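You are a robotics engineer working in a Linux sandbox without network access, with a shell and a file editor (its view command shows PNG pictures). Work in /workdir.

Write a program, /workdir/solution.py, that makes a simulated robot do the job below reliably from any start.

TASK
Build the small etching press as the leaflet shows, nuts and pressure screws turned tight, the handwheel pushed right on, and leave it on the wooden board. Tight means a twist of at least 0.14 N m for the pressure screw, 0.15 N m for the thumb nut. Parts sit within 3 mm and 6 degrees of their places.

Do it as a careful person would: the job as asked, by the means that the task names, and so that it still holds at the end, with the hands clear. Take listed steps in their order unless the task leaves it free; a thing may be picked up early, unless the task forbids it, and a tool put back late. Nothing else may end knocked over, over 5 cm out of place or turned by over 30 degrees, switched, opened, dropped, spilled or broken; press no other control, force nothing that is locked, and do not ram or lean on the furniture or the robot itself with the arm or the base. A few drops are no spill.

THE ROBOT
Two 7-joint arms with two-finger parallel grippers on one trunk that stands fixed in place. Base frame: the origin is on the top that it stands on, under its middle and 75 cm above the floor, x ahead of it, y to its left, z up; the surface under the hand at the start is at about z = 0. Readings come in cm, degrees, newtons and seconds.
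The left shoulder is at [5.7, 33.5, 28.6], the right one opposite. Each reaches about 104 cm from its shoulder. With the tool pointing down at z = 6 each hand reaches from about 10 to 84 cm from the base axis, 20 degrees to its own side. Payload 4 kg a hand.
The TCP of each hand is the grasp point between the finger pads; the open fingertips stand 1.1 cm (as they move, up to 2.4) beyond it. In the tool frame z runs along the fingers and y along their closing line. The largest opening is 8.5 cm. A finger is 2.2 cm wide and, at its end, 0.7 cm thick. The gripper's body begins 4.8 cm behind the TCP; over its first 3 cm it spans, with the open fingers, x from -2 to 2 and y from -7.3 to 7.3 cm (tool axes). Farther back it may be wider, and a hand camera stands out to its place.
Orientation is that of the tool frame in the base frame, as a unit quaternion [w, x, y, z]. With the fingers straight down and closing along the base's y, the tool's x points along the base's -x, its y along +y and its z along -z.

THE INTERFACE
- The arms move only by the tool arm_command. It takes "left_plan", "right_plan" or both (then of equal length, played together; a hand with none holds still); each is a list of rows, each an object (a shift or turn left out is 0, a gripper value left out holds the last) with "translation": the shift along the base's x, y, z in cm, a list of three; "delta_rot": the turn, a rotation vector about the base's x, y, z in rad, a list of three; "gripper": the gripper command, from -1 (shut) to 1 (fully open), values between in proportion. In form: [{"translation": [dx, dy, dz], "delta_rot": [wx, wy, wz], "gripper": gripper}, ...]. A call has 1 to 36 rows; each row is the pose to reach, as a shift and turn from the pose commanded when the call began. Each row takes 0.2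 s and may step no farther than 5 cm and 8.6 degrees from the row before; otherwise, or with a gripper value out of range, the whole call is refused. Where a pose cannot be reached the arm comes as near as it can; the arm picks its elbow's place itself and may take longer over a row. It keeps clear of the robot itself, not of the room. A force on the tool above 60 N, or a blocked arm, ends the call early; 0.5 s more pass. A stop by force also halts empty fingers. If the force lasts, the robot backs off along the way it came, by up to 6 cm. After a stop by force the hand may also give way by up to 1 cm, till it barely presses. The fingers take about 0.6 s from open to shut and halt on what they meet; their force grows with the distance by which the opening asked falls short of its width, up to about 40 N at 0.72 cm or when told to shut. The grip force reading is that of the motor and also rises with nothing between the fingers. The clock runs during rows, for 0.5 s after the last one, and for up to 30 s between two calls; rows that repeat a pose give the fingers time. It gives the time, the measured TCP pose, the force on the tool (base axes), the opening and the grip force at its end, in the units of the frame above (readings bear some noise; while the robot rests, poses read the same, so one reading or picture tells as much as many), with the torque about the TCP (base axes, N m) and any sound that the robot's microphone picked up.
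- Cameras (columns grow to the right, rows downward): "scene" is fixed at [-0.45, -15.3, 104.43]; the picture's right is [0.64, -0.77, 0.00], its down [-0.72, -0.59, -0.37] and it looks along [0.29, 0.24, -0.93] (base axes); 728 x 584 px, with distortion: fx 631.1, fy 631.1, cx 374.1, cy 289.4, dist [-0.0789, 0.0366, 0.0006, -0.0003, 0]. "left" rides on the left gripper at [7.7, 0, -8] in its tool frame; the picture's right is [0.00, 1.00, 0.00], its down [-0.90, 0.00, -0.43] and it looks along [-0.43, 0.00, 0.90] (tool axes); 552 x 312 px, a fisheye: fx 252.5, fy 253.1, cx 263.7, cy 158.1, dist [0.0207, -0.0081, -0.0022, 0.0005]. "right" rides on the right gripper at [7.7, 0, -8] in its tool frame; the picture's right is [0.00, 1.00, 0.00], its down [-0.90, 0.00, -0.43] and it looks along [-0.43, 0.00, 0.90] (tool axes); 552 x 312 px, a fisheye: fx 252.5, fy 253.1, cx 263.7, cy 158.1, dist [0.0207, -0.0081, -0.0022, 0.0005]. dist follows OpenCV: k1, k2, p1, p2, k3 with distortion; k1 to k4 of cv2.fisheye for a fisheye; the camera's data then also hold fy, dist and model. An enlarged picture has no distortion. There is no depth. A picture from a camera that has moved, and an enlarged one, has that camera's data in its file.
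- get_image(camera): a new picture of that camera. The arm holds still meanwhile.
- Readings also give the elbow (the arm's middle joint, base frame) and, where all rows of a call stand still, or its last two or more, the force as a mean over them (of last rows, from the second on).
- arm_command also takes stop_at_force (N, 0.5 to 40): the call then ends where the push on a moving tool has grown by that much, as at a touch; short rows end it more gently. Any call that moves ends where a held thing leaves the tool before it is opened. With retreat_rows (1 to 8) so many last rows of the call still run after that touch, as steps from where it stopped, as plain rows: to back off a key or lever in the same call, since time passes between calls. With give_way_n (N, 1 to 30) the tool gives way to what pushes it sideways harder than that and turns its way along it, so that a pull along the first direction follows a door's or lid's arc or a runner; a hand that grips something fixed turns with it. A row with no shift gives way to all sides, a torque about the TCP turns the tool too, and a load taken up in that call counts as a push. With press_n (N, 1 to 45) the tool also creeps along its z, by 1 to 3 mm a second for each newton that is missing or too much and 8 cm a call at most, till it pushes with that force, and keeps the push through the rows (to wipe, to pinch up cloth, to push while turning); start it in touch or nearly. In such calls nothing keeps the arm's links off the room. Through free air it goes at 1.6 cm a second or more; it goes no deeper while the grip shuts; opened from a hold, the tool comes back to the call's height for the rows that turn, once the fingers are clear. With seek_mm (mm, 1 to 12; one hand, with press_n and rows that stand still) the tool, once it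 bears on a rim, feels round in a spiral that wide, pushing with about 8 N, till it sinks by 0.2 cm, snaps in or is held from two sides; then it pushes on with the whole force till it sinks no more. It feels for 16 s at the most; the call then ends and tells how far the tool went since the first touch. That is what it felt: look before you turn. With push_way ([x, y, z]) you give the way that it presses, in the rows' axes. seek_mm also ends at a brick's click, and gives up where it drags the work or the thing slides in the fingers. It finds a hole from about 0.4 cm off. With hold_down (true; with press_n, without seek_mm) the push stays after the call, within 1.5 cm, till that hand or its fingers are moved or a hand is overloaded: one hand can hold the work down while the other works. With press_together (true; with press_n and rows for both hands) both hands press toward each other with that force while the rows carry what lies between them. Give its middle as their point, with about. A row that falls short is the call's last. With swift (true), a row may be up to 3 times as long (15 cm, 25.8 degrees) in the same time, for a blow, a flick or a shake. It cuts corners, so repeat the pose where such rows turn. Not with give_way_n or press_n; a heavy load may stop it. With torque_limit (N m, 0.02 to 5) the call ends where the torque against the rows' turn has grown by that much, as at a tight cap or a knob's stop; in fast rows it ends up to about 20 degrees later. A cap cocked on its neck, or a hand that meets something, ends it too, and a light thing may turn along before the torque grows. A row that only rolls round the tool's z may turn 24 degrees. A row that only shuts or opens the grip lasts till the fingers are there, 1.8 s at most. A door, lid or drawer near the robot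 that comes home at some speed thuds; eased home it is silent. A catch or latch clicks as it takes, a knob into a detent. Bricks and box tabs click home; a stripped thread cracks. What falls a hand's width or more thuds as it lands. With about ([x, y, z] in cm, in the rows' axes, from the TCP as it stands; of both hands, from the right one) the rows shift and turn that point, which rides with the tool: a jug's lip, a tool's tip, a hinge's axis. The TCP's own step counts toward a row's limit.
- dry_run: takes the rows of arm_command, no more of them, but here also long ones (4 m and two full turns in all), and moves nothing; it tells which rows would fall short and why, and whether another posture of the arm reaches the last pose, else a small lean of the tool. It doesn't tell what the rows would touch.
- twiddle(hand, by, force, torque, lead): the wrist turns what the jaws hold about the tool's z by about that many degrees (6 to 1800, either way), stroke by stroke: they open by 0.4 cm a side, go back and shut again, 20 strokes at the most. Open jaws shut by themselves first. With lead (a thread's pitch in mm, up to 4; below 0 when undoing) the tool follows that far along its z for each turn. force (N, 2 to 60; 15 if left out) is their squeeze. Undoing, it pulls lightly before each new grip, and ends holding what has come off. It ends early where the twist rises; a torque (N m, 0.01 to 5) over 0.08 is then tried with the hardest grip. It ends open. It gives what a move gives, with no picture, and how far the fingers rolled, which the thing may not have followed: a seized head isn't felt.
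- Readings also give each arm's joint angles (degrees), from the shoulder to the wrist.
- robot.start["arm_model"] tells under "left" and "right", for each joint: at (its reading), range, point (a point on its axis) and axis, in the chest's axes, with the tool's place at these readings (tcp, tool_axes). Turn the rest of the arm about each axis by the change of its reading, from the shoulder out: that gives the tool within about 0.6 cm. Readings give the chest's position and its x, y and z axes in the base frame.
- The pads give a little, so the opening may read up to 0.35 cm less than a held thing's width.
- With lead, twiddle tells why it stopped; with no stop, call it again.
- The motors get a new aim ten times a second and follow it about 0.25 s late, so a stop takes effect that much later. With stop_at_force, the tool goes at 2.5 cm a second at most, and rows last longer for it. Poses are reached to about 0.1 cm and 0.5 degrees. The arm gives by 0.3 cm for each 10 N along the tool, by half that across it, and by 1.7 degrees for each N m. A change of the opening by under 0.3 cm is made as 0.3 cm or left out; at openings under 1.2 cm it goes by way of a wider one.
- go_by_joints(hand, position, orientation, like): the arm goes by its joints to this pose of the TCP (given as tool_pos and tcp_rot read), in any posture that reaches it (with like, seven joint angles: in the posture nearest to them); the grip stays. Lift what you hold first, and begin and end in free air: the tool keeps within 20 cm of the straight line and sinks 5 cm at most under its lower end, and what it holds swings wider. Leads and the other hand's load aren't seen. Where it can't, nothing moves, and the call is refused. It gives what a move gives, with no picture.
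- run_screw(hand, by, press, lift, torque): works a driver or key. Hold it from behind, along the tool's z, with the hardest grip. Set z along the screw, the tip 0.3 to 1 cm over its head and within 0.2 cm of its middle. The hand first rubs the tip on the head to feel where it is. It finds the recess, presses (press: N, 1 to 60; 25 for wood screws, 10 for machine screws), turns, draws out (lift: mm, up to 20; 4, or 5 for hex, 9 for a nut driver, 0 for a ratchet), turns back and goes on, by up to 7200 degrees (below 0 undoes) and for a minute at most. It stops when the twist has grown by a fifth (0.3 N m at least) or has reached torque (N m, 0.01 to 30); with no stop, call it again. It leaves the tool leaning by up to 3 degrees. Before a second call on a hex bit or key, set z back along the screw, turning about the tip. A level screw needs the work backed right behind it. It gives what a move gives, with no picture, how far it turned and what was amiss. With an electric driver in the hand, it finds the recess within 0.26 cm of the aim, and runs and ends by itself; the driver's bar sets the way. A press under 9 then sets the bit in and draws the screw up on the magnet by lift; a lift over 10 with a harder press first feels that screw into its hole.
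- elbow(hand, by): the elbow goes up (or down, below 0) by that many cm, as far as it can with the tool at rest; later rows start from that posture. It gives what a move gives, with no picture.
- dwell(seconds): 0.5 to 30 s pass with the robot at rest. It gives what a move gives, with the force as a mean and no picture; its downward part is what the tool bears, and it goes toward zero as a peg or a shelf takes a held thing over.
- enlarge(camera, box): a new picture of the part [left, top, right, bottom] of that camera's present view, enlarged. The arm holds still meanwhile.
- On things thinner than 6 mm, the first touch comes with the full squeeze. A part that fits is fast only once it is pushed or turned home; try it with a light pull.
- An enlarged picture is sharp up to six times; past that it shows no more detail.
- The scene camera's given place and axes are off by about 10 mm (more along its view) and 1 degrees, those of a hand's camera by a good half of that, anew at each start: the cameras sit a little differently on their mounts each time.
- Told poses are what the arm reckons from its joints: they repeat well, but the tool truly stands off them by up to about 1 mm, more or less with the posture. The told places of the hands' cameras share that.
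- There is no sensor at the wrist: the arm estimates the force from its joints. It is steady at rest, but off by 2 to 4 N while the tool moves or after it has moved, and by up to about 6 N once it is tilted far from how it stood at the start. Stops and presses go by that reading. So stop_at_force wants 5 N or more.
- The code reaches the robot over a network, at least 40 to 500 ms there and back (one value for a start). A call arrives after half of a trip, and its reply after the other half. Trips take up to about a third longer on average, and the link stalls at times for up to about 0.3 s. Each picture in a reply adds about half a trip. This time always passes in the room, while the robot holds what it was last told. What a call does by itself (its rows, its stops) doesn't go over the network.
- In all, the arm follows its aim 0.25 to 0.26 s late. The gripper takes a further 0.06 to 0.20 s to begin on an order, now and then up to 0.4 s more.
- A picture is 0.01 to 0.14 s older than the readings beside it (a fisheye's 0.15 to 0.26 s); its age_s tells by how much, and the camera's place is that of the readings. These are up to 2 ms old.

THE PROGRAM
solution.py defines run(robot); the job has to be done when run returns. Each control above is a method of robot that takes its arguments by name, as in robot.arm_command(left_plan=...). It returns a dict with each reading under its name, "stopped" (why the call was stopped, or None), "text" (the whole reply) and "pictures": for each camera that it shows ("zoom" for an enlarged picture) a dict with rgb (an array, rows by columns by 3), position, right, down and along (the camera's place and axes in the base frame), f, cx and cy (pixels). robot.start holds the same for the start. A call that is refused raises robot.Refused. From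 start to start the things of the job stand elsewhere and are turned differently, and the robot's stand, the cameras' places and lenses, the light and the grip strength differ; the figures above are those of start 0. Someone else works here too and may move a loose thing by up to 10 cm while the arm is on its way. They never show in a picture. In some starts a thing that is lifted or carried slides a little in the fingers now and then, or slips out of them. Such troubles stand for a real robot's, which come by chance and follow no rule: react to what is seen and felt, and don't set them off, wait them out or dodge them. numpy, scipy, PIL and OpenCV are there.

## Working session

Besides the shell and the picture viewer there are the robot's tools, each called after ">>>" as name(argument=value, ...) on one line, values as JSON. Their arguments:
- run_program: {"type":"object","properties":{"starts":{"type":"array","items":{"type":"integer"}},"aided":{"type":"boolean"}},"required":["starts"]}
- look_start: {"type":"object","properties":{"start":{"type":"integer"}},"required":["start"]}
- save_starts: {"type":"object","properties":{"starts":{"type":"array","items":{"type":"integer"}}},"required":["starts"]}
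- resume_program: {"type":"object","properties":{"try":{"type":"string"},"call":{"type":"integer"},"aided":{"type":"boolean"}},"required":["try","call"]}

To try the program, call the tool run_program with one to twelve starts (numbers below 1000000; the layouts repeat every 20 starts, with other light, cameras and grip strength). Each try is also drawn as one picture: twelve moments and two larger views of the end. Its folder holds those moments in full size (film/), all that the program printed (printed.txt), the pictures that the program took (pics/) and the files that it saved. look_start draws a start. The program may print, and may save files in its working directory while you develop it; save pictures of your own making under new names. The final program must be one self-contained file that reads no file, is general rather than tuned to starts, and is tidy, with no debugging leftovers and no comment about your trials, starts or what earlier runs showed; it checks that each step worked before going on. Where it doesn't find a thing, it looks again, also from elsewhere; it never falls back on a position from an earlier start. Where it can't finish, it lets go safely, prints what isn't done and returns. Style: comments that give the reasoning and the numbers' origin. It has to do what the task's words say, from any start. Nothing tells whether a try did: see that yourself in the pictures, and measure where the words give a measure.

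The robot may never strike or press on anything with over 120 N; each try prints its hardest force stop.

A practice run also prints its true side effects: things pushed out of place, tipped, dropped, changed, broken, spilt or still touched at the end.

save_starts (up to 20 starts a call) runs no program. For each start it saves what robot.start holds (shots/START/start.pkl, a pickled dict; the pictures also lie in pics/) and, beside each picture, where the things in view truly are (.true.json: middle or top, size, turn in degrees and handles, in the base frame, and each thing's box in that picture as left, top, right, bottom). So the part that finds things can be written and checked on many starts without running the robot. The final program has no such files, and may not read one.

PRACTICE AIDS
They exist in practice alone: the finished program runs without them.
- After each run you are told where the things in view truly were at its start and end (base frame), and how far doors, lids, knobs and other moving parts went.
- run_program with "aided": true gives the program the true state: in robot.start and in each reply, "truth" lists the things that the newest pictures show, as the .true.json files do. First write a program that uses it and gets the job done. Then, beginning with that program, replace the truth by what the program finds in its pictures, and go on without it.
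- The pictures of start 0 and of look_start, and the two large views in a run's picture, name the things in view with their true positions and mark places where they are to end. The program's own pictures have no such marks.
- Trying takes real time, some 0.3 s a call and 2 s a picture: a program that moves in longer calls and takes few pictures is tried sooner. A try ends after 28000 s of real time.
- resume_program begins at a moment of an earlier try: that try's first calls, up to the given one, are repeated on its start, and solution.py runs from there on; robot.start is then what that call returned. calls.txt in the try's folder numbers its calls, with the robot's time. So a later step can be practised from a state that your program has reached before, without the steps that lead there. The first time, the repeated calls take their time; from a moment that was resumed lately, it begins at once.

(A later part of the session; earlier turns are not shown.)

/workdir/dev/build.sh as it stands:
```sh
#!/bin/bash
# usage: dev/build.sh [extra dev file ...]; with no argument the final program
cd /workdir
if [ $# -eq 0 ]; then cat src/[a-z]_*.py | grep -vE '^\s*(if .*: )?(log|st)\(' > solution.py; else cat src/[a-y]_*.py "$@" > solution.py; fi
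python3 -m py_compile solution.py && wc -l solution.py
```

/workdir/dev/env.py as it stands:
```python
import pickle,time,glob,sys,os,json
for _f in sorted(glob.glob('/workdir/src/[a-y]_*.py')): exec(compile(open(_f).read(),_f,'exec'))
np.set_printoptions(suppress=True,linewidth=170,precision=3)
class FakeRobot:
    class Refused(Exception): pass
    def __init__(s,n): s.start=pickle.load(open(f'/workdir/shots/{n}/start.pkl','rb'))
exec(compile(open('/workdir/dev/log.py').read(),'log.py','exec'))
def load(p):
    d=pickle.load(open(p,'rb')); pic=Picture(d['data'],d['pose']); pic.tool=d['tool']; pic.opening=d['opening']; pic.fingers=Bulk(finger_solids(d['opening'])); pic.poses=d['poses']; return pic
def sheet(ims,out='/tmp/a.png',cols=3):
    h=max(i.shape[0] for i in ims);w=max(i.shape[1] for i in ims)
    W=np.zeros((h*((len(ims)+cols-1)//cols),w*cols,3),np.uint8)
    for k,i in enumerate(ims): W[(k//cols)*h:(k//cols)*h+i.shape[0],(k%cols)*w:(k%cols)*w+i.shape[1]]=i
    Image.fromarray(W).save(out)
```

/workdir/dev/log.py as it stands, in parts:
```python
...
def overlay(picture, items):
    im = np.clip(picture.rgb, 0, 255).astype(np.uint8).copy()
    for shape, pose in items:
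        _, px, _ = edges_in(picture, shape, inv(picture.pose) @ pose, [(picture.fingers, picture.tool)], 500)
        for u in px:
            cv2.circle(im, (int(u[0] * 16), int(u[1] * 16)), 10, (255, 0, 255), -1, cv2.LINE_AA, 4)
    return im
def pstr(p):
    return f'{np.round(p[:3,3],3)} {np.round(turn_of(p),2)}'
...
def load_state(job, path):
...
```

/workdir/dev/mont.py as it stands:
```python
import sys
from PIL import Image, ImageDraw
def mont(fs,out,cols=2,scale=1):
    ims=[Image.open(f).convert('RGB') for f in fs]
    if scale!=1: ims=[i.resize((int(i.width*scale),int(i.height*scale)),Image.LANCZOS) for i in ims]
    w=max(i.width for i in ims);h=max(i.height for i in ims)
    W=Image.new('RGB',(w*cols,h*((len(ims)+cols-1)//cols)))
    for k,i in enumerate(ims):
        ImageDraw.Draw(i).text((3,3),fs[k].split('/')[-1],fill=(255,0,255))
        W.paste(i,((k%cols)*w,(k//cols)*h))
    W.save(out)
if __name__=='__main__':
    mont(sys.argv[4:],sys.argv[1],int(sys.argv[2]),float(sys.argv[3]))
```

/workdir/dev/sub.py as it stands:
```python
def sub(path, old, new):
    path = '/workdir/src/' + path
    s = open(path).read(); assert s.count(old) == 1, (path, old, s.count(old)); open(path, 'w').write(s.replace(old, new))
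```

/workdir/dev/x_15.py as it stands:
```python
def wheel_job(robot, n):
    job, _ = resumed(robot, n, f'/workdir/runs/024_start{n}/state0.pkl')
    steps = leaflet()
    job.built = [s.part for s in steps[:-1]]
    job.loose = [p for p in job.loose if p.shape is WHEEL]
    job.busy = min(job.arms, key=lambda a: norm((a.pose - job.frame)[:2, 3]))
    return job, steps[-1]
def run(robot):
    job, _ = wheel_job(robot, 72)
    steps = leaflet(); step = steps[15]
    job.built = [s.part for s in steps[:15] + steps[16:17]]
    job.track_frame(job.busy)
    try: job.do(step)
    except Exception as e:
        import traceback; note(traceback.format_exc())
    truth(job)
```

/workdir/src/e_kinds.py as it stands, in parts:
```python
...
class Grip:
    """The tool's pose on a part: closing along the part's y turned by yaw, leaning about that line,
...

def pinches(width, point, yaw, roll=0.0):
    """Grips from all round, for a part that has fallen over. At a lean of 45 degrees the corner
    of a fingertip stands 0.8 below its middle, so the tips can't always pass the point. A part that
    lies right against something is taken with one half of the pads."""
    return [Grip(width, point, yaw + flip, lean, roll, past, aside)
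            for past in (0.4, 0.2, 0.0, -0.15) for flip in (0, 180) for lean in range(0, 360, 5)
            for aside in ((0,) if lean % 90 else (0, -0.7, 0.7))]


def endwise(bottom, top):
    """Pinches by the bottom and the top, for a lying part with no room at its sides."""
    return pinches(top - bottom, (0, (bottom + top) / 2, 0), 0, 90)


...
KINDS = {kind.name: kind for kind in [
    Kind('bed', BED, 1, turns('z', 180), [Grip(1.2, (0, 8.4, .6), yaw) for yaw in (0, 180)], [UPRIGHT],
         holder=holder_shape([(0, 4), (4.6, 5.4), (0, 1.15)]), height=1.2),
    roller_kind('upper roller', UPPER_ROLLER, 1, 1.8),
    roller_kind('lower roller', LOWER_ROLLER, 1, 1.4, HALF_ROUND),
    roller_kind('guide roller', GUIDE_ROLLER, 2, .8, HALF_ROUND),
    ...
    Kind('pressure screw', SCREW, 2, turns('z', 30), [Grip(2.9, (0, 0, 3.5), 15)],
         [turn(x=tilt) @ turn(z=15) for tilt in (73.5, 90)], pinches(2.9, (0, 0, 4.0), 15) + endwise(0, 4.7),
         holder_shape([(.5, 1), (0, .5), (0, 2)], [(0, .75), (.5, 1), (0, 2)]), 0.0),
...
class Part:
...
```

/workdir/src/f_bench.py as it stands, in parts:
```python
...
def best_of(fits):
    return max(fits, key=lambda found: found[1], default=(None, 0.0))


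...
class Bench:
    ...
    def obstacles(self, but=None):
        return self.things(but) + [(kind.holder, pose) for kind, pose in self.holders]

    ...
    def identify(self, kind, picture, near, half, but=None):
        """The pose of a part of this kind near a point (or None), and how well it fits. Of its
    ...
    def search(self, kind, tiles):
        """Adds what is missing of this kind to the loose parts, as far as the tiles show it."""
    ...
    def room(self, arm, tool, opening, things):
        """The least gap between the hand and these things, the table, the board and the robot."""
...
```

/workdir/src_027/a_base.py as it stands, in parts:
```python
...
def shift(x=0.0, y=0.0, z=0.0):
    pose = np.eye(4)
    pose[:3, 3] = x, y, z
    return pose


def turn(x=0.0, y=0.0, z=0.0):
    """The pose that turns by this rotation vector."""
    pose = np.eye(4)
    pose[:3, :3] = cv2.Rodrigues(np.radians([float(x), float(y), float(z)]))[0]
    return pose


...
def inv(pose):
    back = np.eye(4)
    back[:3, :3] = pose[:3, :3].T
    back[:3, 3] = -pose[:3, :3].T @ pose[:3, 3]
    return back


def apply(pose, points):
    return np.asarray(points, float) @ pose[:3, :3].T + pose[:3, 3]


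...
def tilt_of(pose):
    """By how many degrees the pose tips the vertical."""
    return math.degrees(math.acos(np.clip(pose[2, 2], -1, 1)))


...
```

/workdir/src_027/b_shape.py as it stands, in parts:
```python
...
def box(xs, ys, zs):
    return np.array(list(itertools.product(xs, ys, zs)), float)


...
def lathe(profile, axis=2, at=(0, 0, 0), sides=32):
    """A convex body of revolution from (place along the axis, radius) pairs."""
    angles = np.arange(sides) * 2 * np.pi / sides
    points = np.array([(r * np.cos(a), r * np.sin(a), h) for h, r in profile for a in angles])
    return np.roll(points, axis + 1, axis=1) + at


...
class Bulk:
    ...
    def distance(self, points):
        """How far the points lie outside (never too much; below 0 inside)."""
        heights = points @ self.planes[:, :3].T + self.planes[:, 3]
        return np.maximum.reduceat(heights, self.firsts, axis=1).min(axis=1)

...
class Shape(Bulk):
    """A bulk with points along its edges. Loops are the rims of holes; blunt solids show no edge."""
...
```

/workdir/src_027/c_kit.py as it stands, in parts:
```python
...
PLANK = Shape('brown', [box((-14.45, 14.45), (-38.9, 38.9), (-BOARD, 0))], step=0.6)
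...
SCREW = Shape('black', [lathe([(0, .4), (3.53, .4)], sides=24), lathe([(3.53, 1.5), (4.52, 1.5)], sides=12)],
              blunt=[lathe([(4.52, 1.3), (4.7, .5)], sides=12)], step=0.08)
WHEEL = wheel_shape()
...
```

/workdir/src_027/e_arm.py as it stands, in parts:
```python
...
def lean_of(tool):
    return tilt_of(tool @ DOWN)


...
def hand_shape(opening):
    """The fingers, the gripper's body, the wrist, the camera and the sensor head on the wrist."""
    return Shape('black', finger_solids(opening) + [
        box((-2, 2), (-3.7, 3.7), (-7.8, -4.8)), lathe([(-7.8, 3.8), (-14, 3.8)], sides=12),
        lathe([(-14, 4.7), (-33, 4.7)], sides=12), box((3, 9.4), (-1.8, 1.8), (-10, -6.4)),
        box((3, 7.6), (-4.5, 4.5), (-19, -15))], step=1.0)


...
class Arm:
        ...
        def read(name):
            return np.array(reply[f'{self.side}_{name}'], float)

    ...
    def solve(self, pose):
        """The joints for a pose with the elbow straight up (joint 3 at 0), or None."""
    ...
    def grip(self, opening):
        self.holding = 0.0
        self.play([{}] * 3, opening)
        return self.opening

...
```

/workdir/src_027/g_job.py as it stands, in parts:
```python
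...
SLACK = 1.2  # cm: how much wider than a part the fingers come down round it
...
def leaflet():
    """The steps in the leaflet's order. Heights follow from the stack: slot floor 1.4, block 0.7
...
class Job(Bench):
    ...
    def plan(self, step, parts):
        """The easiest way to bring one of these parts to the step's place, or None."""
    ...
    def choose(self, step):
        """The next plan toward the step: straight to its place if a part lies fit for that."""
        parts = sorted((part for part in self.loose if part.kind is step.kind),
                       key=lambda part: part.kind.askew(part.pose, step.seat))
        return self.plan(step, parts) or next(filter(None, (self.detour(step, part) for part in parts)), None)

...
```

```bash
cd /workdir && cat > /tmp/c.py <<'EOF'
exec(open('/workdir/dev/env.py').read())
os.chdir('/tmp')
job=Job(FakeRobot(72)); load_state(job,'/workdir/runs/024_start72/state0.pkl')
steps=leaflet(); job.built=[s.part for s in steps[:15]+steps[16:17]]
job.loose=[p for p in job.loose if p.shape is WHEEL]; keep=list(job.loose)
job.frame=shift(31.846,1.087,0.897)@turn(z=-.14)
fs=sorted(glob.glob('/workdir/runs/027_start72/v*_survey.pkl'))
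K=KINDS['pressure screw']
for i in range(0,len(fs)-3,4):
    pics=[load(f) for f in fs[i:i+4]]
    tiles=[(p,t) for p,y in zip(pics,(33,11,-11,-33)) for t in apply(job.board@shift(0,y),box((-11,0,11),(-5.5,5.5),(0,)))]
    job.loose=list(keep); t=time.time(); job.search(K,tiles)
    print(os.path.basename(fs[i]),[pstr(p.pose) for p in job.loose if p.kind is K],round(time.time()-t),flush=True)
    if i in (0,16):
        t=time.time(); plan=job.choose(steps[15])
        print('->',None if plan is None else (plan.arm.side,'detour'*(plan.step is not steps[15]),plan.grip.width,plan.grip.lean,plan.grip.past,plan.grip.aside,round(lean_of(plan.take)),pstr(job.frame@plan.step.seat)),round(time.time()-t),'s',flush=True)
EOF
python3 /tmp/c.py
```

```text
v005_survey.pkl ['[49.792 -2.869  0.38 ] [ 71.7  -16.07   4.11]'] 9
-> None 148 s
v009_survey.pkl ['[49.848 -2.839  0.381] [ 71.71 -15.96   4.24]'] 10
v013_survey.pkl ['[49.816 -2.812  0.38 ] [ 71.69 -16.17   3.97]'] 11
v017_survey.pkl ['[49.868 -2.868  0.381] [ 71.63 -16.29   3.79]'] 9
v021_survey.pkl ['[49.827 -2.903  0.379] [ 71.67 -16.14   4.01]'] 9
-> None 149 s
v026_survey.pkl ['[49.81  -2.838  0.382] [ 71.68 -16.13   4.02]'] 10
v030_survey.pkl ['[49.876 -2.847  0.381] [ 71.66 -16.15   4.  ]'] 9
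v034_survey.pkl ['[49.841 -2.873  0.379] [ 71.63 -16.19   3.94]'] 10
v038_survey.pkl ['[49.805 -2.837  0.38 ] [ 71.68 -16.08   4.07]'] 9
v042_survey.pkl ['[49.859 -2.875  0.381] [ 71.66 -16.18   3.96]'] 9
v046_survey.pkl ['[50.201 -2.934  0.385] [ 70.98 -19.     0.03]'] 10
v051_survey.pkl ['[50.18  -2.968  0.386] [ 70.94 -19.2   -0.25]'] 10
v056_survey.pkl ['[49.925 -2.873 -0.324] [ 69.29 -19.5    9.08]'] 11
v060_survey.pkl ['[49.814 -2.889  0.381] [ 71.7  -16.1    4.06]'] 10
v065_survey.pkl ['[49.772 -2.869  0.38 ] [ 71.68 -16.01   4.17]'] 11
v069_survey.pkl ['[50.182 -2.954  0.385] [ 71.05 -18.73   0.4 ]'] 10
```

```bash
cd /workdir && cat > /tmp/d.py <<'EOF'
exec(open('/workdir/dev/env.py').read())
os.chdir('/tmp')
job=Job(FakeRobot(72)); load_state(job,'/workdir/runs/024_start72/state0.pkl')
steps=leaflet(); job.built=[s.part for s in steps[:15]+steps[16:17]]
job.loose=[p for p in job.loose if p.shape is WHEEL]
K=KINDS['pressure screw']
part=Part(K,shift(49.848,-2.839,0.381)@turn(71.71,-15.96,4.24)); job.loose.append(part)
print(pstr(job.board), apply(inv(job.board)@part.pose,[(0,0,0),(0,0,4.7)]), apply(inv(job.board)@part.pose,SCREW.corners).max(0))
res=[]
for g in endwise(0,4.7):
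    tool=part.pose@g.pose
    if lean_of(tool)>45: continue
    arm=job.arms[1]
    hand=hand_shape(round(g.width+SLACK,1)); spots=apply(tool,np.vstack([hand.points,hand.corners])); ob=apply(inv(job.board),spots); h=spots[:,2]
    res.append((job.room(arm,tool,g.width+SLACK,job.obstacles(part)),job.room(arm,tool,g.width,job.obstacles(part)),h.min(),PLANK.distance(ob).min(),(17.5+h/2-ob[:,0]).min(),g.lean,g.past,g.aside,lean_of(tool),arm.solve(tool) is not None))
for r in sorted(res,reverse=True)[:14]: print(np.round(r,2))
EOF
python3 /tmp/d.py; ls runs/027_start72 | head -30
```

```text
[32.779  1.213  0.9  ] [ 0. -0. -0.] [[17.069 -4.051 -0.519]
 [16.281 -8.487  0.82 ]] [17.923 -3.919  2.158]
[ -0.2   -0.22  -0.2    0.78  -0.15 195.    -0.15   0.    33.9    1.  ]
[ -0.25  -0.26  -0.1    0.88  -0.25 190.    -0.15   0.    29.7    1.  ]
[ -0.29  -0.31  -0.29   0.65  -0.04 200.    -0.15   0.    38.27   1.  ]
[ -0.32  -0.35  -0.32   0.66  -0.28 195.     0.     0.    33.9    1.  ]
[ -0.35  -0.34  -0.     0.98  -0.35 185.    -0.15   0.    25.76   1.  ]
[ -0.37  -0.38  -0.23   0.75  -0.37 190.     0.     0.    29.7    1.  ]
[ -0.41  -0.42  -0.41   0.57  -0.18 200.     0.     0.    38.27   1.  ]
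[ -0.46  -0.45  -0.14   0.84  -0.46 185.     0.     0.    25.76   1.  ]
[ -0.49  -0.51  -0.49   0.69  -0.45 195.     0.2    0.    33.9    1.  ]
[ -0.53  -0.54  -0.4    0.68  -0.53 190.     0.2    0.    29.7    1.  ]
[ -0.54  -0.49   0.19   1.17  -0.54 185.    -0.15   0.    19.28   1.  ]
[ -0.55  -0.52  -0.04   0.94  -0.55 180.     0.     0.    22.21   1.  ]
[ -0.57  -0.58  -0.57   0.57  -0.37 200.     0.2    0.    38.27   1.  ]
[ -0.58  -0.58   0.09   1.08  -0.45 180.    -0.15   0.    22.21   1.  ]
calls.txt
film
film.png
log.txt
pics
printed.txt
scene266.jpg
solution.py
v001_measure.jpg
v001_measure.pkl
v002_measure.jpg
v002_measure.pkl
v003_measure.jpg
v003_measure.pkl
v004_measure.jpg
v004_measure.pkl
v005_survey.jpg
v005_survey.pkl
v006_survey.jpg
v006_survey.pkl
v007_survey.jpg
v007_survey.pkl
v008_survey.jpg
v008_survey.pkl
v009_survey.jpg
v009_survey.pkl
v010_survey.jpg
v010_survey.pkl
v011_survey.jpg
v011_survey.pkl
```

```bash
cd /workdir && python3 - <<'EOF'
exec(open('dev/sub.py').read())
sub('e_kinds.py', '''def pinches(width, point, yaw, roll=0.0):''', '''def pinches(width, point, yaw, roll=0.0, short=0.0):''')
sub('e_kinds.py', '''Grip(width, point, yaw + flip, lean, roll, past, aside)''', '''Grip(width, point, yaw + flip, lean, roll, past - short, aside)''')
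sub('e_kinds.py', '''def endwise(bottom, top):
    """Pinches by the bottom and the top, for a lying part with no room at its sides."""
    return pinches(top - bottom, (0, (bottom + top) / 2, 0), 0, 90)
''', '''def endwise(bottom, top, short=0.0):
    """Pinches by the bottom and the top, for a lying part with no room at its sides. On a screw's
    knob the fingertips have to stay short of the shank."""
    return pinches(top - bottom, (0, (bottom + top) / 2, 0), 0, 90, short)
''')
sub('e_kinds.py', "endwise(0, 4.7)", "endwise(3.53, 4.65, 0.95)")
EOF
cat >> /tmp/d.py <<'EOF'
t=time.time(); plan=job.choose(steps[15])
print('->',None if plan is None else (plan.arm.side,'detour'*(plan.step is not steps[15]),plan.grip.width,plan.grip.lean,plan.grip.past,plan.grip.aside,round(lean_of(plan.take)),pstr(job.frame@plan.step.seat),pstr(job.frame@plan.step.part.pose)),round(time.time()-t),'s',flush=True)
EOF
sed -i 's/endwise(0,4.7)/endwise(3.53,4.65,.95)/' /tmp/d.py; python3 /tmp/d.py
```

```text
[32.779  1.213  0.9  ] [ 0. -0. -0.] [[17.069 -4.051 -0.519]
 [16.281 -8.487  0.82 ]] [17.923 -3.919  2.158]
[  0.89   0.83   1.18   0.9    0.89 185.    -0.55   0.    25.76   1.  ]
[  0.88   0.92   1.68   0.88   1.3  185.    -1.1    0.    25.76   1.  ]
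[  0.86   0.8    1.36   0.86   1.04 185.    -0.75   0.    25.76   1.  ]
[  0.86   1.03   2.01   1.12   0.86 190.    -1.1    0.    17.28   1.  ]
[  0.84   0.83   1.54   0.84   1.19 185.    -0.95   0.    25.76   1.  ]
[  0.78   0.76   1.08   0.78   1.   190.    -0.55   0.    29.7    1.  ]
[  0.78   0.95   1.86   1.07   0.78 190.    -0.95   0.    17.28   1.  ]
[  0.77   0.74   1.25   0.77   1.16 190.    -0.75   0.    29.7    1.  ]
[  0.76   0.8    1.56   0.76   1.45 190.    -1.1    0.    29.7    1.  ]
[  0.76   0.77   1.43   0.76   1.32 190.    -0.95   0.    29.7    1.  ]
[  0.72   0.69   1.31   0.72   1.46 195.    -0.95   0.    33.9    1.  ]
[  0.72   0.89   2.1    1.22   0.72 195.    -1.1    0.    16.56   1.  ]
[  0.72   0.72   1.14   0.72   1.29 195.    -0.75   0.    33.9    1.  ]
[  0.71   0.68   1.43   0.71   1.59 195.    -1.1    0.    33.9    1.  ]
-> ('right', 'detour', 1.1200000000000006, 105, -0.5499999999999999, 0, 34, '[43.779 13.212  1.287] [ 62.14 -47.68  63.86]', '[43.779 13.212  1.287] [ 62.14 -47.68  63.86]') 55 s
```

```bash
cd /workdir && (timeout 560 python3 dev/t_wall.py 1 3 > /tmp/w1.txt & timeout 560 python3 dev/t_wall.py 2 3 > /tmp/w2.txt; wait); cat /tmp/w1.txt /tmp/w2.txt
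```

```text
thumb nut 11 rest 1 yaw 342 y -14 0.0 -> ('right', 'detour', 2.03, 165, 0.0, 0, 15) 39 s
pressure screw does not fit
bridge does not fit
bearing block 1 rest 0 yaw 271 y 2 0.0 -> ('right', '', 1.65, 0, 0.0, 0.0, 0) 3 s
bearing block 8 rest 3 yaw 284 y -8 0.0 -> ('left', 'detour', 1.65, 90, 0.4, -0.7, 0) 35 s
guide roller does not fit
thumb nut 11 rest 1 yaw 73 y -10 0.0 -> ('right', 'detour', 2.03, 165, 0.0, 0, 15) 37 s
thumb nut 11 rest 2 yaw 107 y 13 0.0 -> ('left', 'detour', 2.03, 270, -0.15, -0.7, 30) 207 s
pressure screw does not fit
bridge does not fit
bearing block 1 rest 0 yaw 202 y -14 0.0 -> None 31 s
bearing block does not fit
guide roller does not fit
thumb nut 11 rest 2 yaw 141 y -13 0.0 -> None 216 s
pressure screw 15 rest 0 yaw 184 y 16 0.5 -> ('right', 'detour', 1.1200000000000006, 225, -0.5499999999999999, 0, 34) 57 s
```

```bash
cd /workdir && grep -n "endwise" src/*.py && awk 'length>120{print FILENAME": "FNR": "length}' src/*.py && dev/build.sh dev/log.py dev/x_15.py; pgrep -af python | head
```

```text
src/e_kinds.py:25:def endwise(bottom, top, short=0.0):
src/e_kinds.py:87:         pinches(7.4, (0, 0, 0), 0) + pinches(1.8, (0, 0, 0), 90) + endwise(-.4, .4),
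src/e_kinds.py:91:         [turn(x=tilt) @ turn(z=15) for tilt in (73.5, 90)], pinches(2.9, (0, 0, 4.0), 15) + endwise(3.53, 4.65, 0.95),
src/e_kinds.py:96:         pinches(1.65, (0, 0, 0), 90) + pinches(3.2, (0, 0, 0), 0) + endwise(-.8, .8)),
src/e_kinds.py:98:         [UPRIGHT, UPSIDE_DOWN, turn(x=90) @ turn(z=15)], pinches(2.03, (0, 0, .85), 15) + endwise(0, 1.3))]}
src/f_bench.py: 78: 157
src/g_job.py: 413: 129
src/g_job.py: 561: 166
1866 solution.py
```

>>> resume_program(try="022_start72", call=756, aided=true)

```text
start 72: the program ran to its end; ended at 4610 s after 737 calls; force stops 0; side effects: none; picture: runs/028_start72/film.png
truly, at the start (base frame, cm): small press frame middle [31.8, 1.1, 5.8], turned -90.0 degrees; wooden board top [32.8, 1.1, 0.0], turned -90.0 degrees; bearing block middle [22.8, 15.6, 1.7], turned -90.0 degrees; bearing block middle [22.8, -13.4, 1.7], turned 90.0 degrees; guide roller middle [26.8, 30.1, 2.4], turned -90.0 degrees; bearing block middle [29.8, 15.6, 1.7], turned -90.0 degrees; bearing block middle [29.8, -13.4, 1.7], turned 90.0 degrees; guide roller middle [26.8, 35.1, 2.4], turned -90.0 degrees; lower roller middle [26.8, 23.1, 3.0], turned -90.0 degrees; upper roller middle [27.6, -20.9, 3.4], turned -90.0 degrees; press bed middle [41.3, 24.6, 3.2], turned -90.0 degrees; handwheel middle [23.8, -30.9, 4.9], turned -90.0 degrees; press bridge middle [45.0, -17.3, 2.0], turned -90.0 degrees; press bridge middle [45.0, -28.5, 2.0], turned -90.0 degrees; pressure screw middle [31.8, -27.9, 3.3], turned -90.0 degrees; thumb nut middle [40.0, -14.4, 1.6], turned -90.0 degrees
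truly, at the end (base frame, cm): small press frame middle [31.8, 1.1, 5.8], turned -90.0 degrees; wooden board top [32.8, 1.1, 0.0], turned -90.0 degrees; bearing block middle [37.4, 1.1, 3.1], turned -90.0 degrees; bearing block middle [26.4, 1.1, 7.7], turned 90.0 degrees; guide roller middle [31.8, -5.2, 4.1], turned -90.0 degrees; bearing block middle [26.3, 1.1, 3.1], turned -90.0 degrees; bearing block middle [37.4, 1.1, 7.7], turned 90.0 degrees; lower roller middle [31.9, 1.1, 3.5], turned -90.0 degrees; upper roller middle [30.7, 1.1, 7.3], turned -90.0 degrees; press bed middle [31.8, 1.0, 6.0], turned -90.0 degrees; handwheel middle [23.8, -30.9, 4.9], turned -90.0 degrees; press bridge middle [37.4, 1.0, 9.1], turned -90.0 degrees; press bridge middle [26.4, 1.1, 9.1], turned -91.0 degrees; pressure screw middle [49.5, -5.2, 1.1], turned 178.0 degrees; thumb nut middle [37.3, -1.6, 10.1], turned -95.0 degrees; thumb nut middle [26.3, -1.6, 10.6], turned 16.0 degrees
```

```bash
cd /workdir && grep -v "survey ->\|joints \|frame \[" runs/028_start72/log.txt | cut -c1-220 | head -90
```

```text
[7|2206s] measure [37.491  1.057  9.468] [ 0.56  0.44 23.46] 0.279 [ 5.663 -0.029  8.566] [ 0.56  0.44 23.52] -> v001_measure
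[12|2213s] measure [37.313  1.08   8.98 ] [ 0.12  0.43 15.21] 0.303 [5.466 0.01  8.081] [ 0.12  0.43 15.38] -> v002_measure
[18|2221s] measure [37.316  1.04   8.621] [ 0.04 -0.06  6.87] 0.211 [ 5.507 -0.057  7.718] [ 0.04 -0.06  7.08] -> v003_measure
[24|2230s] measure [37.343  1.009  9.067] [-0.05 -1.07 18.12] 0.231 [ 5.513 -0.068  8.161] [-0.06 -1.06 18.32] -> v004_measure
[39|2273s] search pressure screw 0 [49.857 -2.86   0.38 ] [ 71.67 -16.11   4.03]
[39|2273s] plan pressure screw 3.938 right [49.306 -5.876  4.421] [-16.51   1.47 -10.25] 0.000 DETOUR [43.779 -9.788  1.287] [ 58.46 -44.86  12.88]
[43|2313s] take [50.018 -2.943  0.389] [ 71.55 -16.55   3.4 ] -> v009_take
[48|2321s] missed right [49.4  -5.96  4.51] [-16.71   1.61 -11.29] F [-2.  -2.7  2.1] M [0.27, -0.29, 0.17] w 1.610 28.800
[50|2325s] plan pressure screw 5.235 right [47.936 -5.776  4.046] [-42.02  28.39 166.14] 0.000 DETOUR [43.779 -9.788  1.287] [ 69.47  28.78 -38.53]
[55|2368s] gone -> v010_gone
[70|2405s] search pressure screw 0 [ 50.406 -11.132   1.446] [ -14.98 -119.06 -118.94]
[70|2405s] plan pressure screw 5.959 right [48.86  -7.06   4.046] [  46.44    0.3  -173.27] 0.000 DETOUR [43.779 -9.788  1.287] [ -34.71  -83.8  -112.22]
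[73|2440s] gone -> v015_gone
[89|2478s] search pressure screw 1
[101|2519s] search pressure screw 1
[125|2583s] search pressure screw 0 [-4.065  1.542  1.45 ] [ 86.63 -24.49  -1.23]
[140|2648s] search pressure screw 1
[152|2688s] search pressure screw 1
[176|2752s] search pressure screw 0 [-3.953  1.605  1.452] [ 86.68 -24.39  -1.12]
[191|2815s] search pressure screw 1
[203|2856s] search pressure screw 1
[227|2918s] search pressure screw 0 [-6.141 -6.228  1.45 ] [ -31.87 -122.78 -126.82]
[242|2982s] search pressure screw 1
[254|3025s] search pressure screw 1
[278|3088s] search pressure screw 0 [-6.22  -6.19   1.449] [ -32.26 -122.86 -126.96]
[292|3150s] search pressure screw 1
[304|3192s] search pressure screw 1
[328|3255s] search pressure screw 0 [-6.237 -6.226  1.448] [ -31.48 -122.66 -126.71]
[343|3319s] search pressure screw 1
[355|3359s] search pressure screw 1
[379|3420s] search pressure screw 0 [-3.203  1.32   1.45 ] [ 87.15 -22.5    0.82]
[394|3484s] search pressure screw 1
[406|3526s] search pressure screw 1
[430|3590s] search pressure screw 0 [-2.222  0.015  0.388] [ 65.99 -33.42 -20.35]
[445|3653s] search pressure screw 1
[457|3694s] search pressure screw 1
[481|3758s] search pressure screw 0 [-4.079 -2.258  0.387] [66.39 50.08 87.78]
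[496|3821s] search pressure screw 1
[508|3862s] search pressure screw 1
[532|3925s] search pressure screw 0 [-6.15  -6.244  1.449] [ -31.5  -122.69 -126.69]
[547|3988s] search pressure screw 1
[559|4029s] search pressure screw 1
[583|4091s] search pressure screw 0 [-4.092  1.597  1.451] [ 86.72 -24.22  -0.95]
[598|4154s] search pressure screw 1
[610|4193s] search pressure screw 1
[634|4256s] search pressure screw 0 [-6.203 -6.216  1.451] [ -31.69 -122.76 -126.72]
[649|4318s] search pressure screw 1
[662|4362s] search pressure screw 1
[686|4425s] search pressure screw 0 [-6.272 -6.173  1.45 ] [ -32.09 -122.84 -126.87]
[700|4487s] search pressure screw 1
[712|4529s] search pressure screw 1
[736|4594s] search pressure screw 0 [-6.386 -6.164  1.452] [ 33.88 122.21 126.75]
Traceback (most recent call last):
  File "solution.py", line 1863, in run
    try: job.do(step)
         ~~~~~~^^^^^^
  File "solution.py", line 1731, in do
    raise GiveUp(f'a {step.kind.name} could not be put in')
<run_path>.GiveUp: a pressure screw could not be put in

   TRUTH wooden board [32.8, 1.1, 0.0] -90.0 None
   TRUTH bearing block [26.4, 1.1, 7.7] 90.0 178
   TRUTH guide roller [31.8, -5.2, 4.1] -90.0 90
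   TRUTH bearing block [26.3, 1.1, 3.1] -90.0 0
   TRUTH bearing block [37.4, 1.1, 7.7] 90.0 178
   TRUTH lower roller [31.9, 1.1, 3.5] -90.0 90
   TRUTH upper roller [30.7, 1.1, 7.3] -90.0 90
   TRUTH press bed [31.8, 1.0, 6.0] -90.0 0
   TRUTH handwheel [23.8, -30.9, 4.9] -90.0 90
   TRUTH press bridge [37.4, 1.0, 9.1] -90.0 0
   TRUTH press bridge [26.4, 1.1, 9.1] -91.0 0
   TRUTH pressure screw [49.5, -5.2, 1.1] 178.0 72
   TRUTH thumb nut [37.3, -1.6, 10.1] -95.0 0
   TRUTH thumb nut [26.3, -1.6, 10.6] 16.0 0
   TRUTH pressure screw [26.4, 1.1, 10.9] -90.0 0
```

```bash
cd /workdir && python3 dev/mont.py /tmp/a.png 3 0.8 runs/028_start72/v009_take.jpg runs/028_start72/v010_gone.jpg runs/028_start72/v015_gone.jpg runs/028_start72/v013_survey.jpg runs/028_start72/v018_survey.jpg runs/028_start72/v021_survey.jpg
```

```text
(no output)
```

View /tmp/a.png

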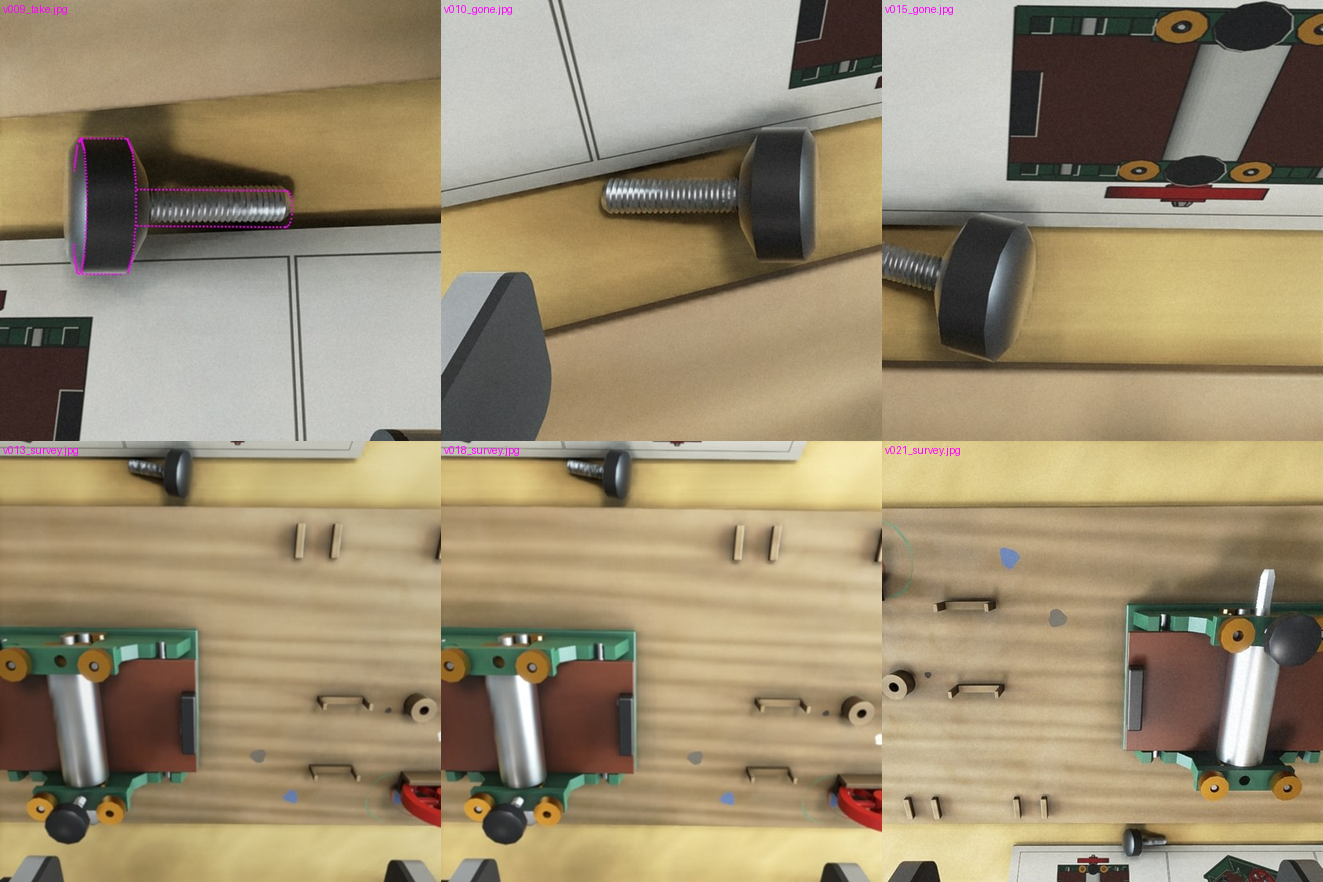

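```bash
cd /workdir && python3 - <<'EOF'
import json,glob
for f in glob.glob('shots/72/**/*.true.json',recursive=True)[:3]:
    d=json.load(open(f))
    for t in (d if isinstance(d,list) else d.get('things',d)):
        if 'screw' in t['name']: print(t)
EOF
cat > /tmp/e.py <<'EOF'
exec(open('/workdir/dev/env.py').read())
os.chdir('/tmp')
job=Job(FakeRobot(72)); load_state(job,'/workdir/runs/024_start72/state0.pkl')
steps=leaflet(); job.built=[s.part for s in steps[:15]+steps[16:17]]
job.loose=[p for p in job.loose if p.shape is WHEEL]
K=KINDS['pressure screw']
_fit=fit
def fit(*a,**k):
    r=_fit(*a,**k); print('   fit',pstr(r[0]),round(r[1],2)); return r
_scan=scan
def scan(*a,**k):
    r=_scan(*a,**k); print('  scan',[(round(s,2),p[:3,3].round(1)) for s,p in r]); return r
ims=[]
for f in ('v009_take','v010_gone'):
    pic=load(f'/workdir/runs/028_start72/{f}.pkl'); print(f, pic.pose[:3,3])
    pose,m=job.identify(K,pic,np.array([50.018,-2.943,0.389]),1.5); print(pose is not None and pstr(pose),m)
    pose,m=_fit(SCREW,pic,shift(50.018,-2.943,0.389)@turn(71.55,-16.55,3.4),[.3,.3,.1,3,3,10],0.5); print('direct',pstr(pose),m)
    ims.append(cv2.resize(overlay(pic,[(SCREW,pose)]),None,fx=1.4,fy=1.4))
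sheet(ims,cols=2)
EOF
python3 /tmp/e.py
```

```text
{'name': 'pressure screw', 'centre': [31.8, -27.9, 3.3], 'size': [3.0, 3.0, 4.7], 'yaw': -90.0, 'tilt': 0, 'foot_top_z': [0.9, 5.6], 'box': [467, 371, 494, 401]}
{'name': 'pressure screw', 'centre': [31.8, -27.9, 3.3], 'size': [3.0, 3.0, 4.7], 'yaw': -90.0, 'tilt': 0, 'foot_top_z': [0.9, 5.6], 'box': [221, -35, 246, -11]}
{'name': 'pressure screw', 'centre': [31.8, -27.9, 3.3], 'size': [3.0, 3.0, 4.7], 'yaw': -90.0, 'tilt': 0, 'foot_top_z': [0.9, 5.6], 'box': [1, 36, 25, 66]}
v009_take [42.338 -2.883 18.04 ]
  scan [(1.1, array([50. , -2.9,  0.4])), (0.62, array([50.4, -1.9,  0.4]))]
   fit [49.889 -2.921  0.38 ] [ 71.6  -15.97   4.21] 0.75
   fit [50.595 -1.821  0.385] [ 71.21 -18.34   0.95] 0.23
  scan [(0.89, array([49.5, -2.6,  1.4])), (0.83, array([50.7, -2.6,  1.4]))]
   fit [49.403 -2.684  1.453] [ 89.13 -13.56  10.  ] 0.45
   fit [49.6   -2.764  1.021] [ 88.42 -18.65  15.01] 0.49
   fit [50.457 -2.467  1.449] [ 88.56 -16.46   7.02] 0.3
   fit [50.103 -2.301  1.76 ] [88.17 -8.42  5.94] 0.41
[49.889 -2.921  0.38 ] [ 71.6  -15.97   4.21] 1.843040943145752
direct [50.022 -3.086  0.061] [70.23 -9.79 -6.25] 0.7358018159866333
v010_gone [51.42  -3.532 20.26 ]
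  scan [(1.02, array([49.7, -2.8,  0.4])), (0.6, array([48.4, -4.4,  0.4]))]
   fit [49.675 -2.868  0.391] [ 71.85 -15.49   4.86] 0.42
   fit [49.665 -2.777  0.45 ] [ 74.07 -16.94   4.23] 0.38
   fit [47.866 -4.422  0.388] [ -10.86  -99.47 -132.39] 0.33
   fit [47.831 -4.748  0.765] [ -13.6  -110.12 -124.32] 0.42
  scan [(0.85, array([50. , -2.7,  1.4])), (0.53, array([48.4, -4.4,  1.4]))]
   fit [50.059 -2.784  1.45 ] [ 87.5  -21.3    2.02] 0.44
   fit [50.022 -2.854  1.225] [ 92.76 -20.68  -0.64] 0.47
   fit [47.982 -4.633  1.448] [ -11.38 -118.06 -117.  ] 0.33
   fit [47.79  -4.844  1.428] [ -16.75 -113.24 -124.71] 0.43
False 0.0
direct [49.908 -2.996  0.463] [69.99 -7.31 -8.22] 0.7308118343353271
```

View /tmp/a.png

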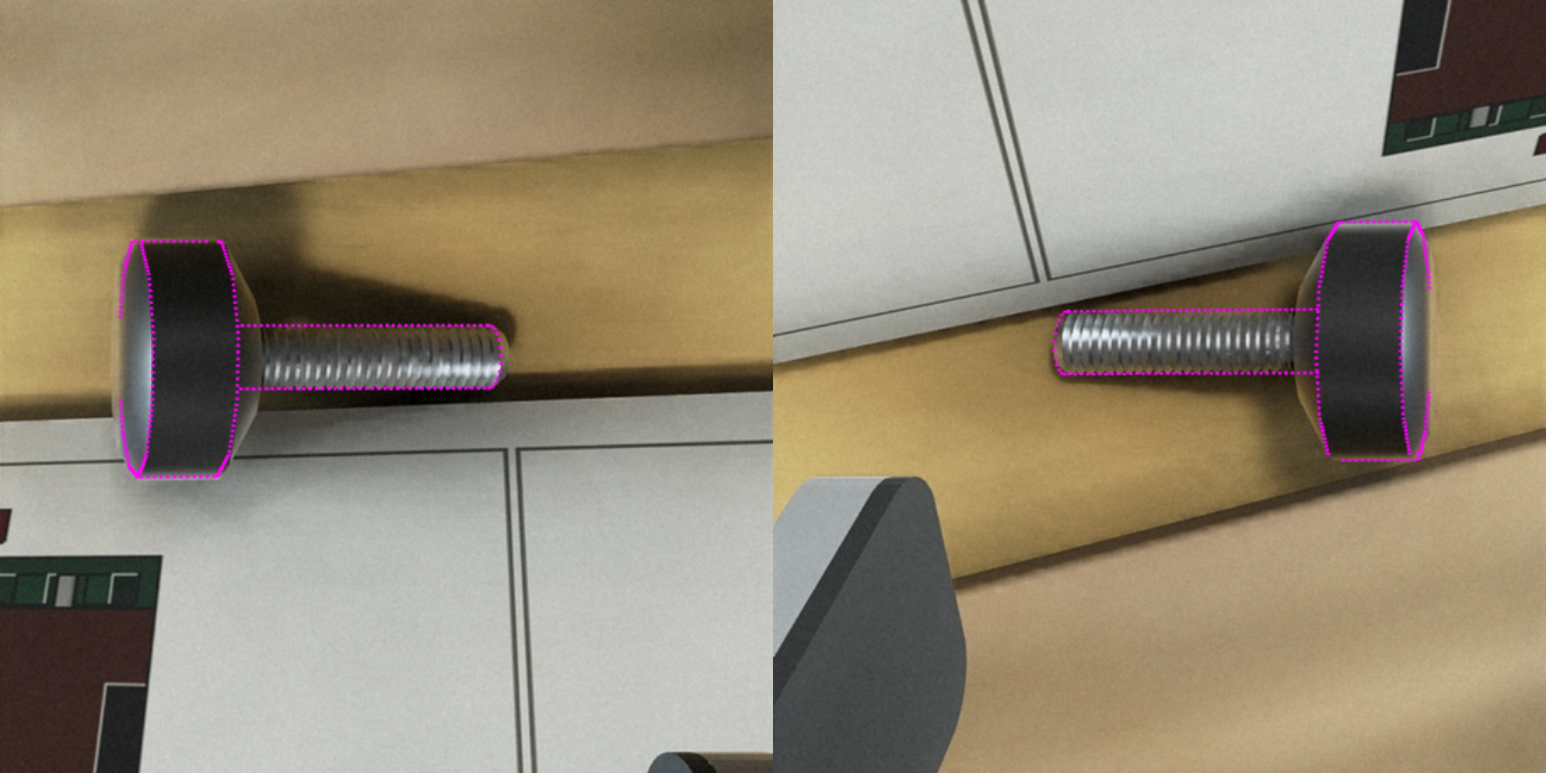

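```bash
cd /workdir && cat > /tmp/f.py <<'EOF'
exec(open('/workdir/dev/env.py').read())
os.chdir('/tmp')
def mk(zc,rc,rt,ztop=4.7):
    return Shape('black', [lathe([(0, .4), (3.53, .4)], sides=24), lathe([(3.53, 1.5), (4.52, 1.5)], sides=12), lathe([(zc, rc), (3.53, rt)], sides=24)],
              blunt=[lathe([(4.52, 1.3), (ztop, .5)], sides=12)], step=0.08)
pics=[load(f'/workdir/runs/028_start72/{f}.pkl') for f in ('v009_take','v010_gone','v015_gone')]
g=shift(49.908,-2.996,0.40)@turn(69.99,-7.31,-8.22)
ims=[]
for par in [(3.2,.5,1.4),(3.1,.5,1.4),(3.0,.5,1.4),(3.1,.4,1.45),(3.2,.6,1.45),(3.1,.6,1.45),(3.1,.7,1.45)]:
    S=mk(*par); out=[]
    for pic in pics:
        pose,m=best_of(fit(S,pic,g@turn(z=a),[.3,.3,.05,3,3,10],0.3,(),shift(*apply(g,(0,0,2.4)))) for a in (0,10,20)); out.append(round(m,2))
        if par==(3.1,.6,1.45): ims.append(cv2.resize(overlay(pic,[(S,pose)]),None,fx=1.2,fy=1.2)); print(pstr(pose),tilt_of(pose))
    print(par,out)
sheet(ims,cols=3)
EOF
python3 /tmp/f.py
```

```text
(3.2, 0.5, 1.4) [0.71, 0.72, 0.86]
(3.1, 0.5, 1.4) [0.72, 0.72, 0.84]
(3.0, 0.5, 1.4) [0.79, 0.77, 0.84]
(3.1, 0.4, 1.45) [0.73, 0.75, 0.84]
(3.2, 0.6, 1.45) [0.72, 0.73, 0.86]
[49.867 -2.991  0.436] [ 69.82 -11.86  -2.84] 70.80786492794816
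[49.908 -2.998  0.43 ] [70.07 -7.02 -8.73] 70.33829007429239
[49.958 -2.988  0.469] [ 71.85  -5.18 -11.42] 71.89197345418452
(3.1, 0.6, 1.45) [0.77, 0.73, 0.81]
(3.1, 0.7, 1.45) [0.75, 0.77, 0.86]
```

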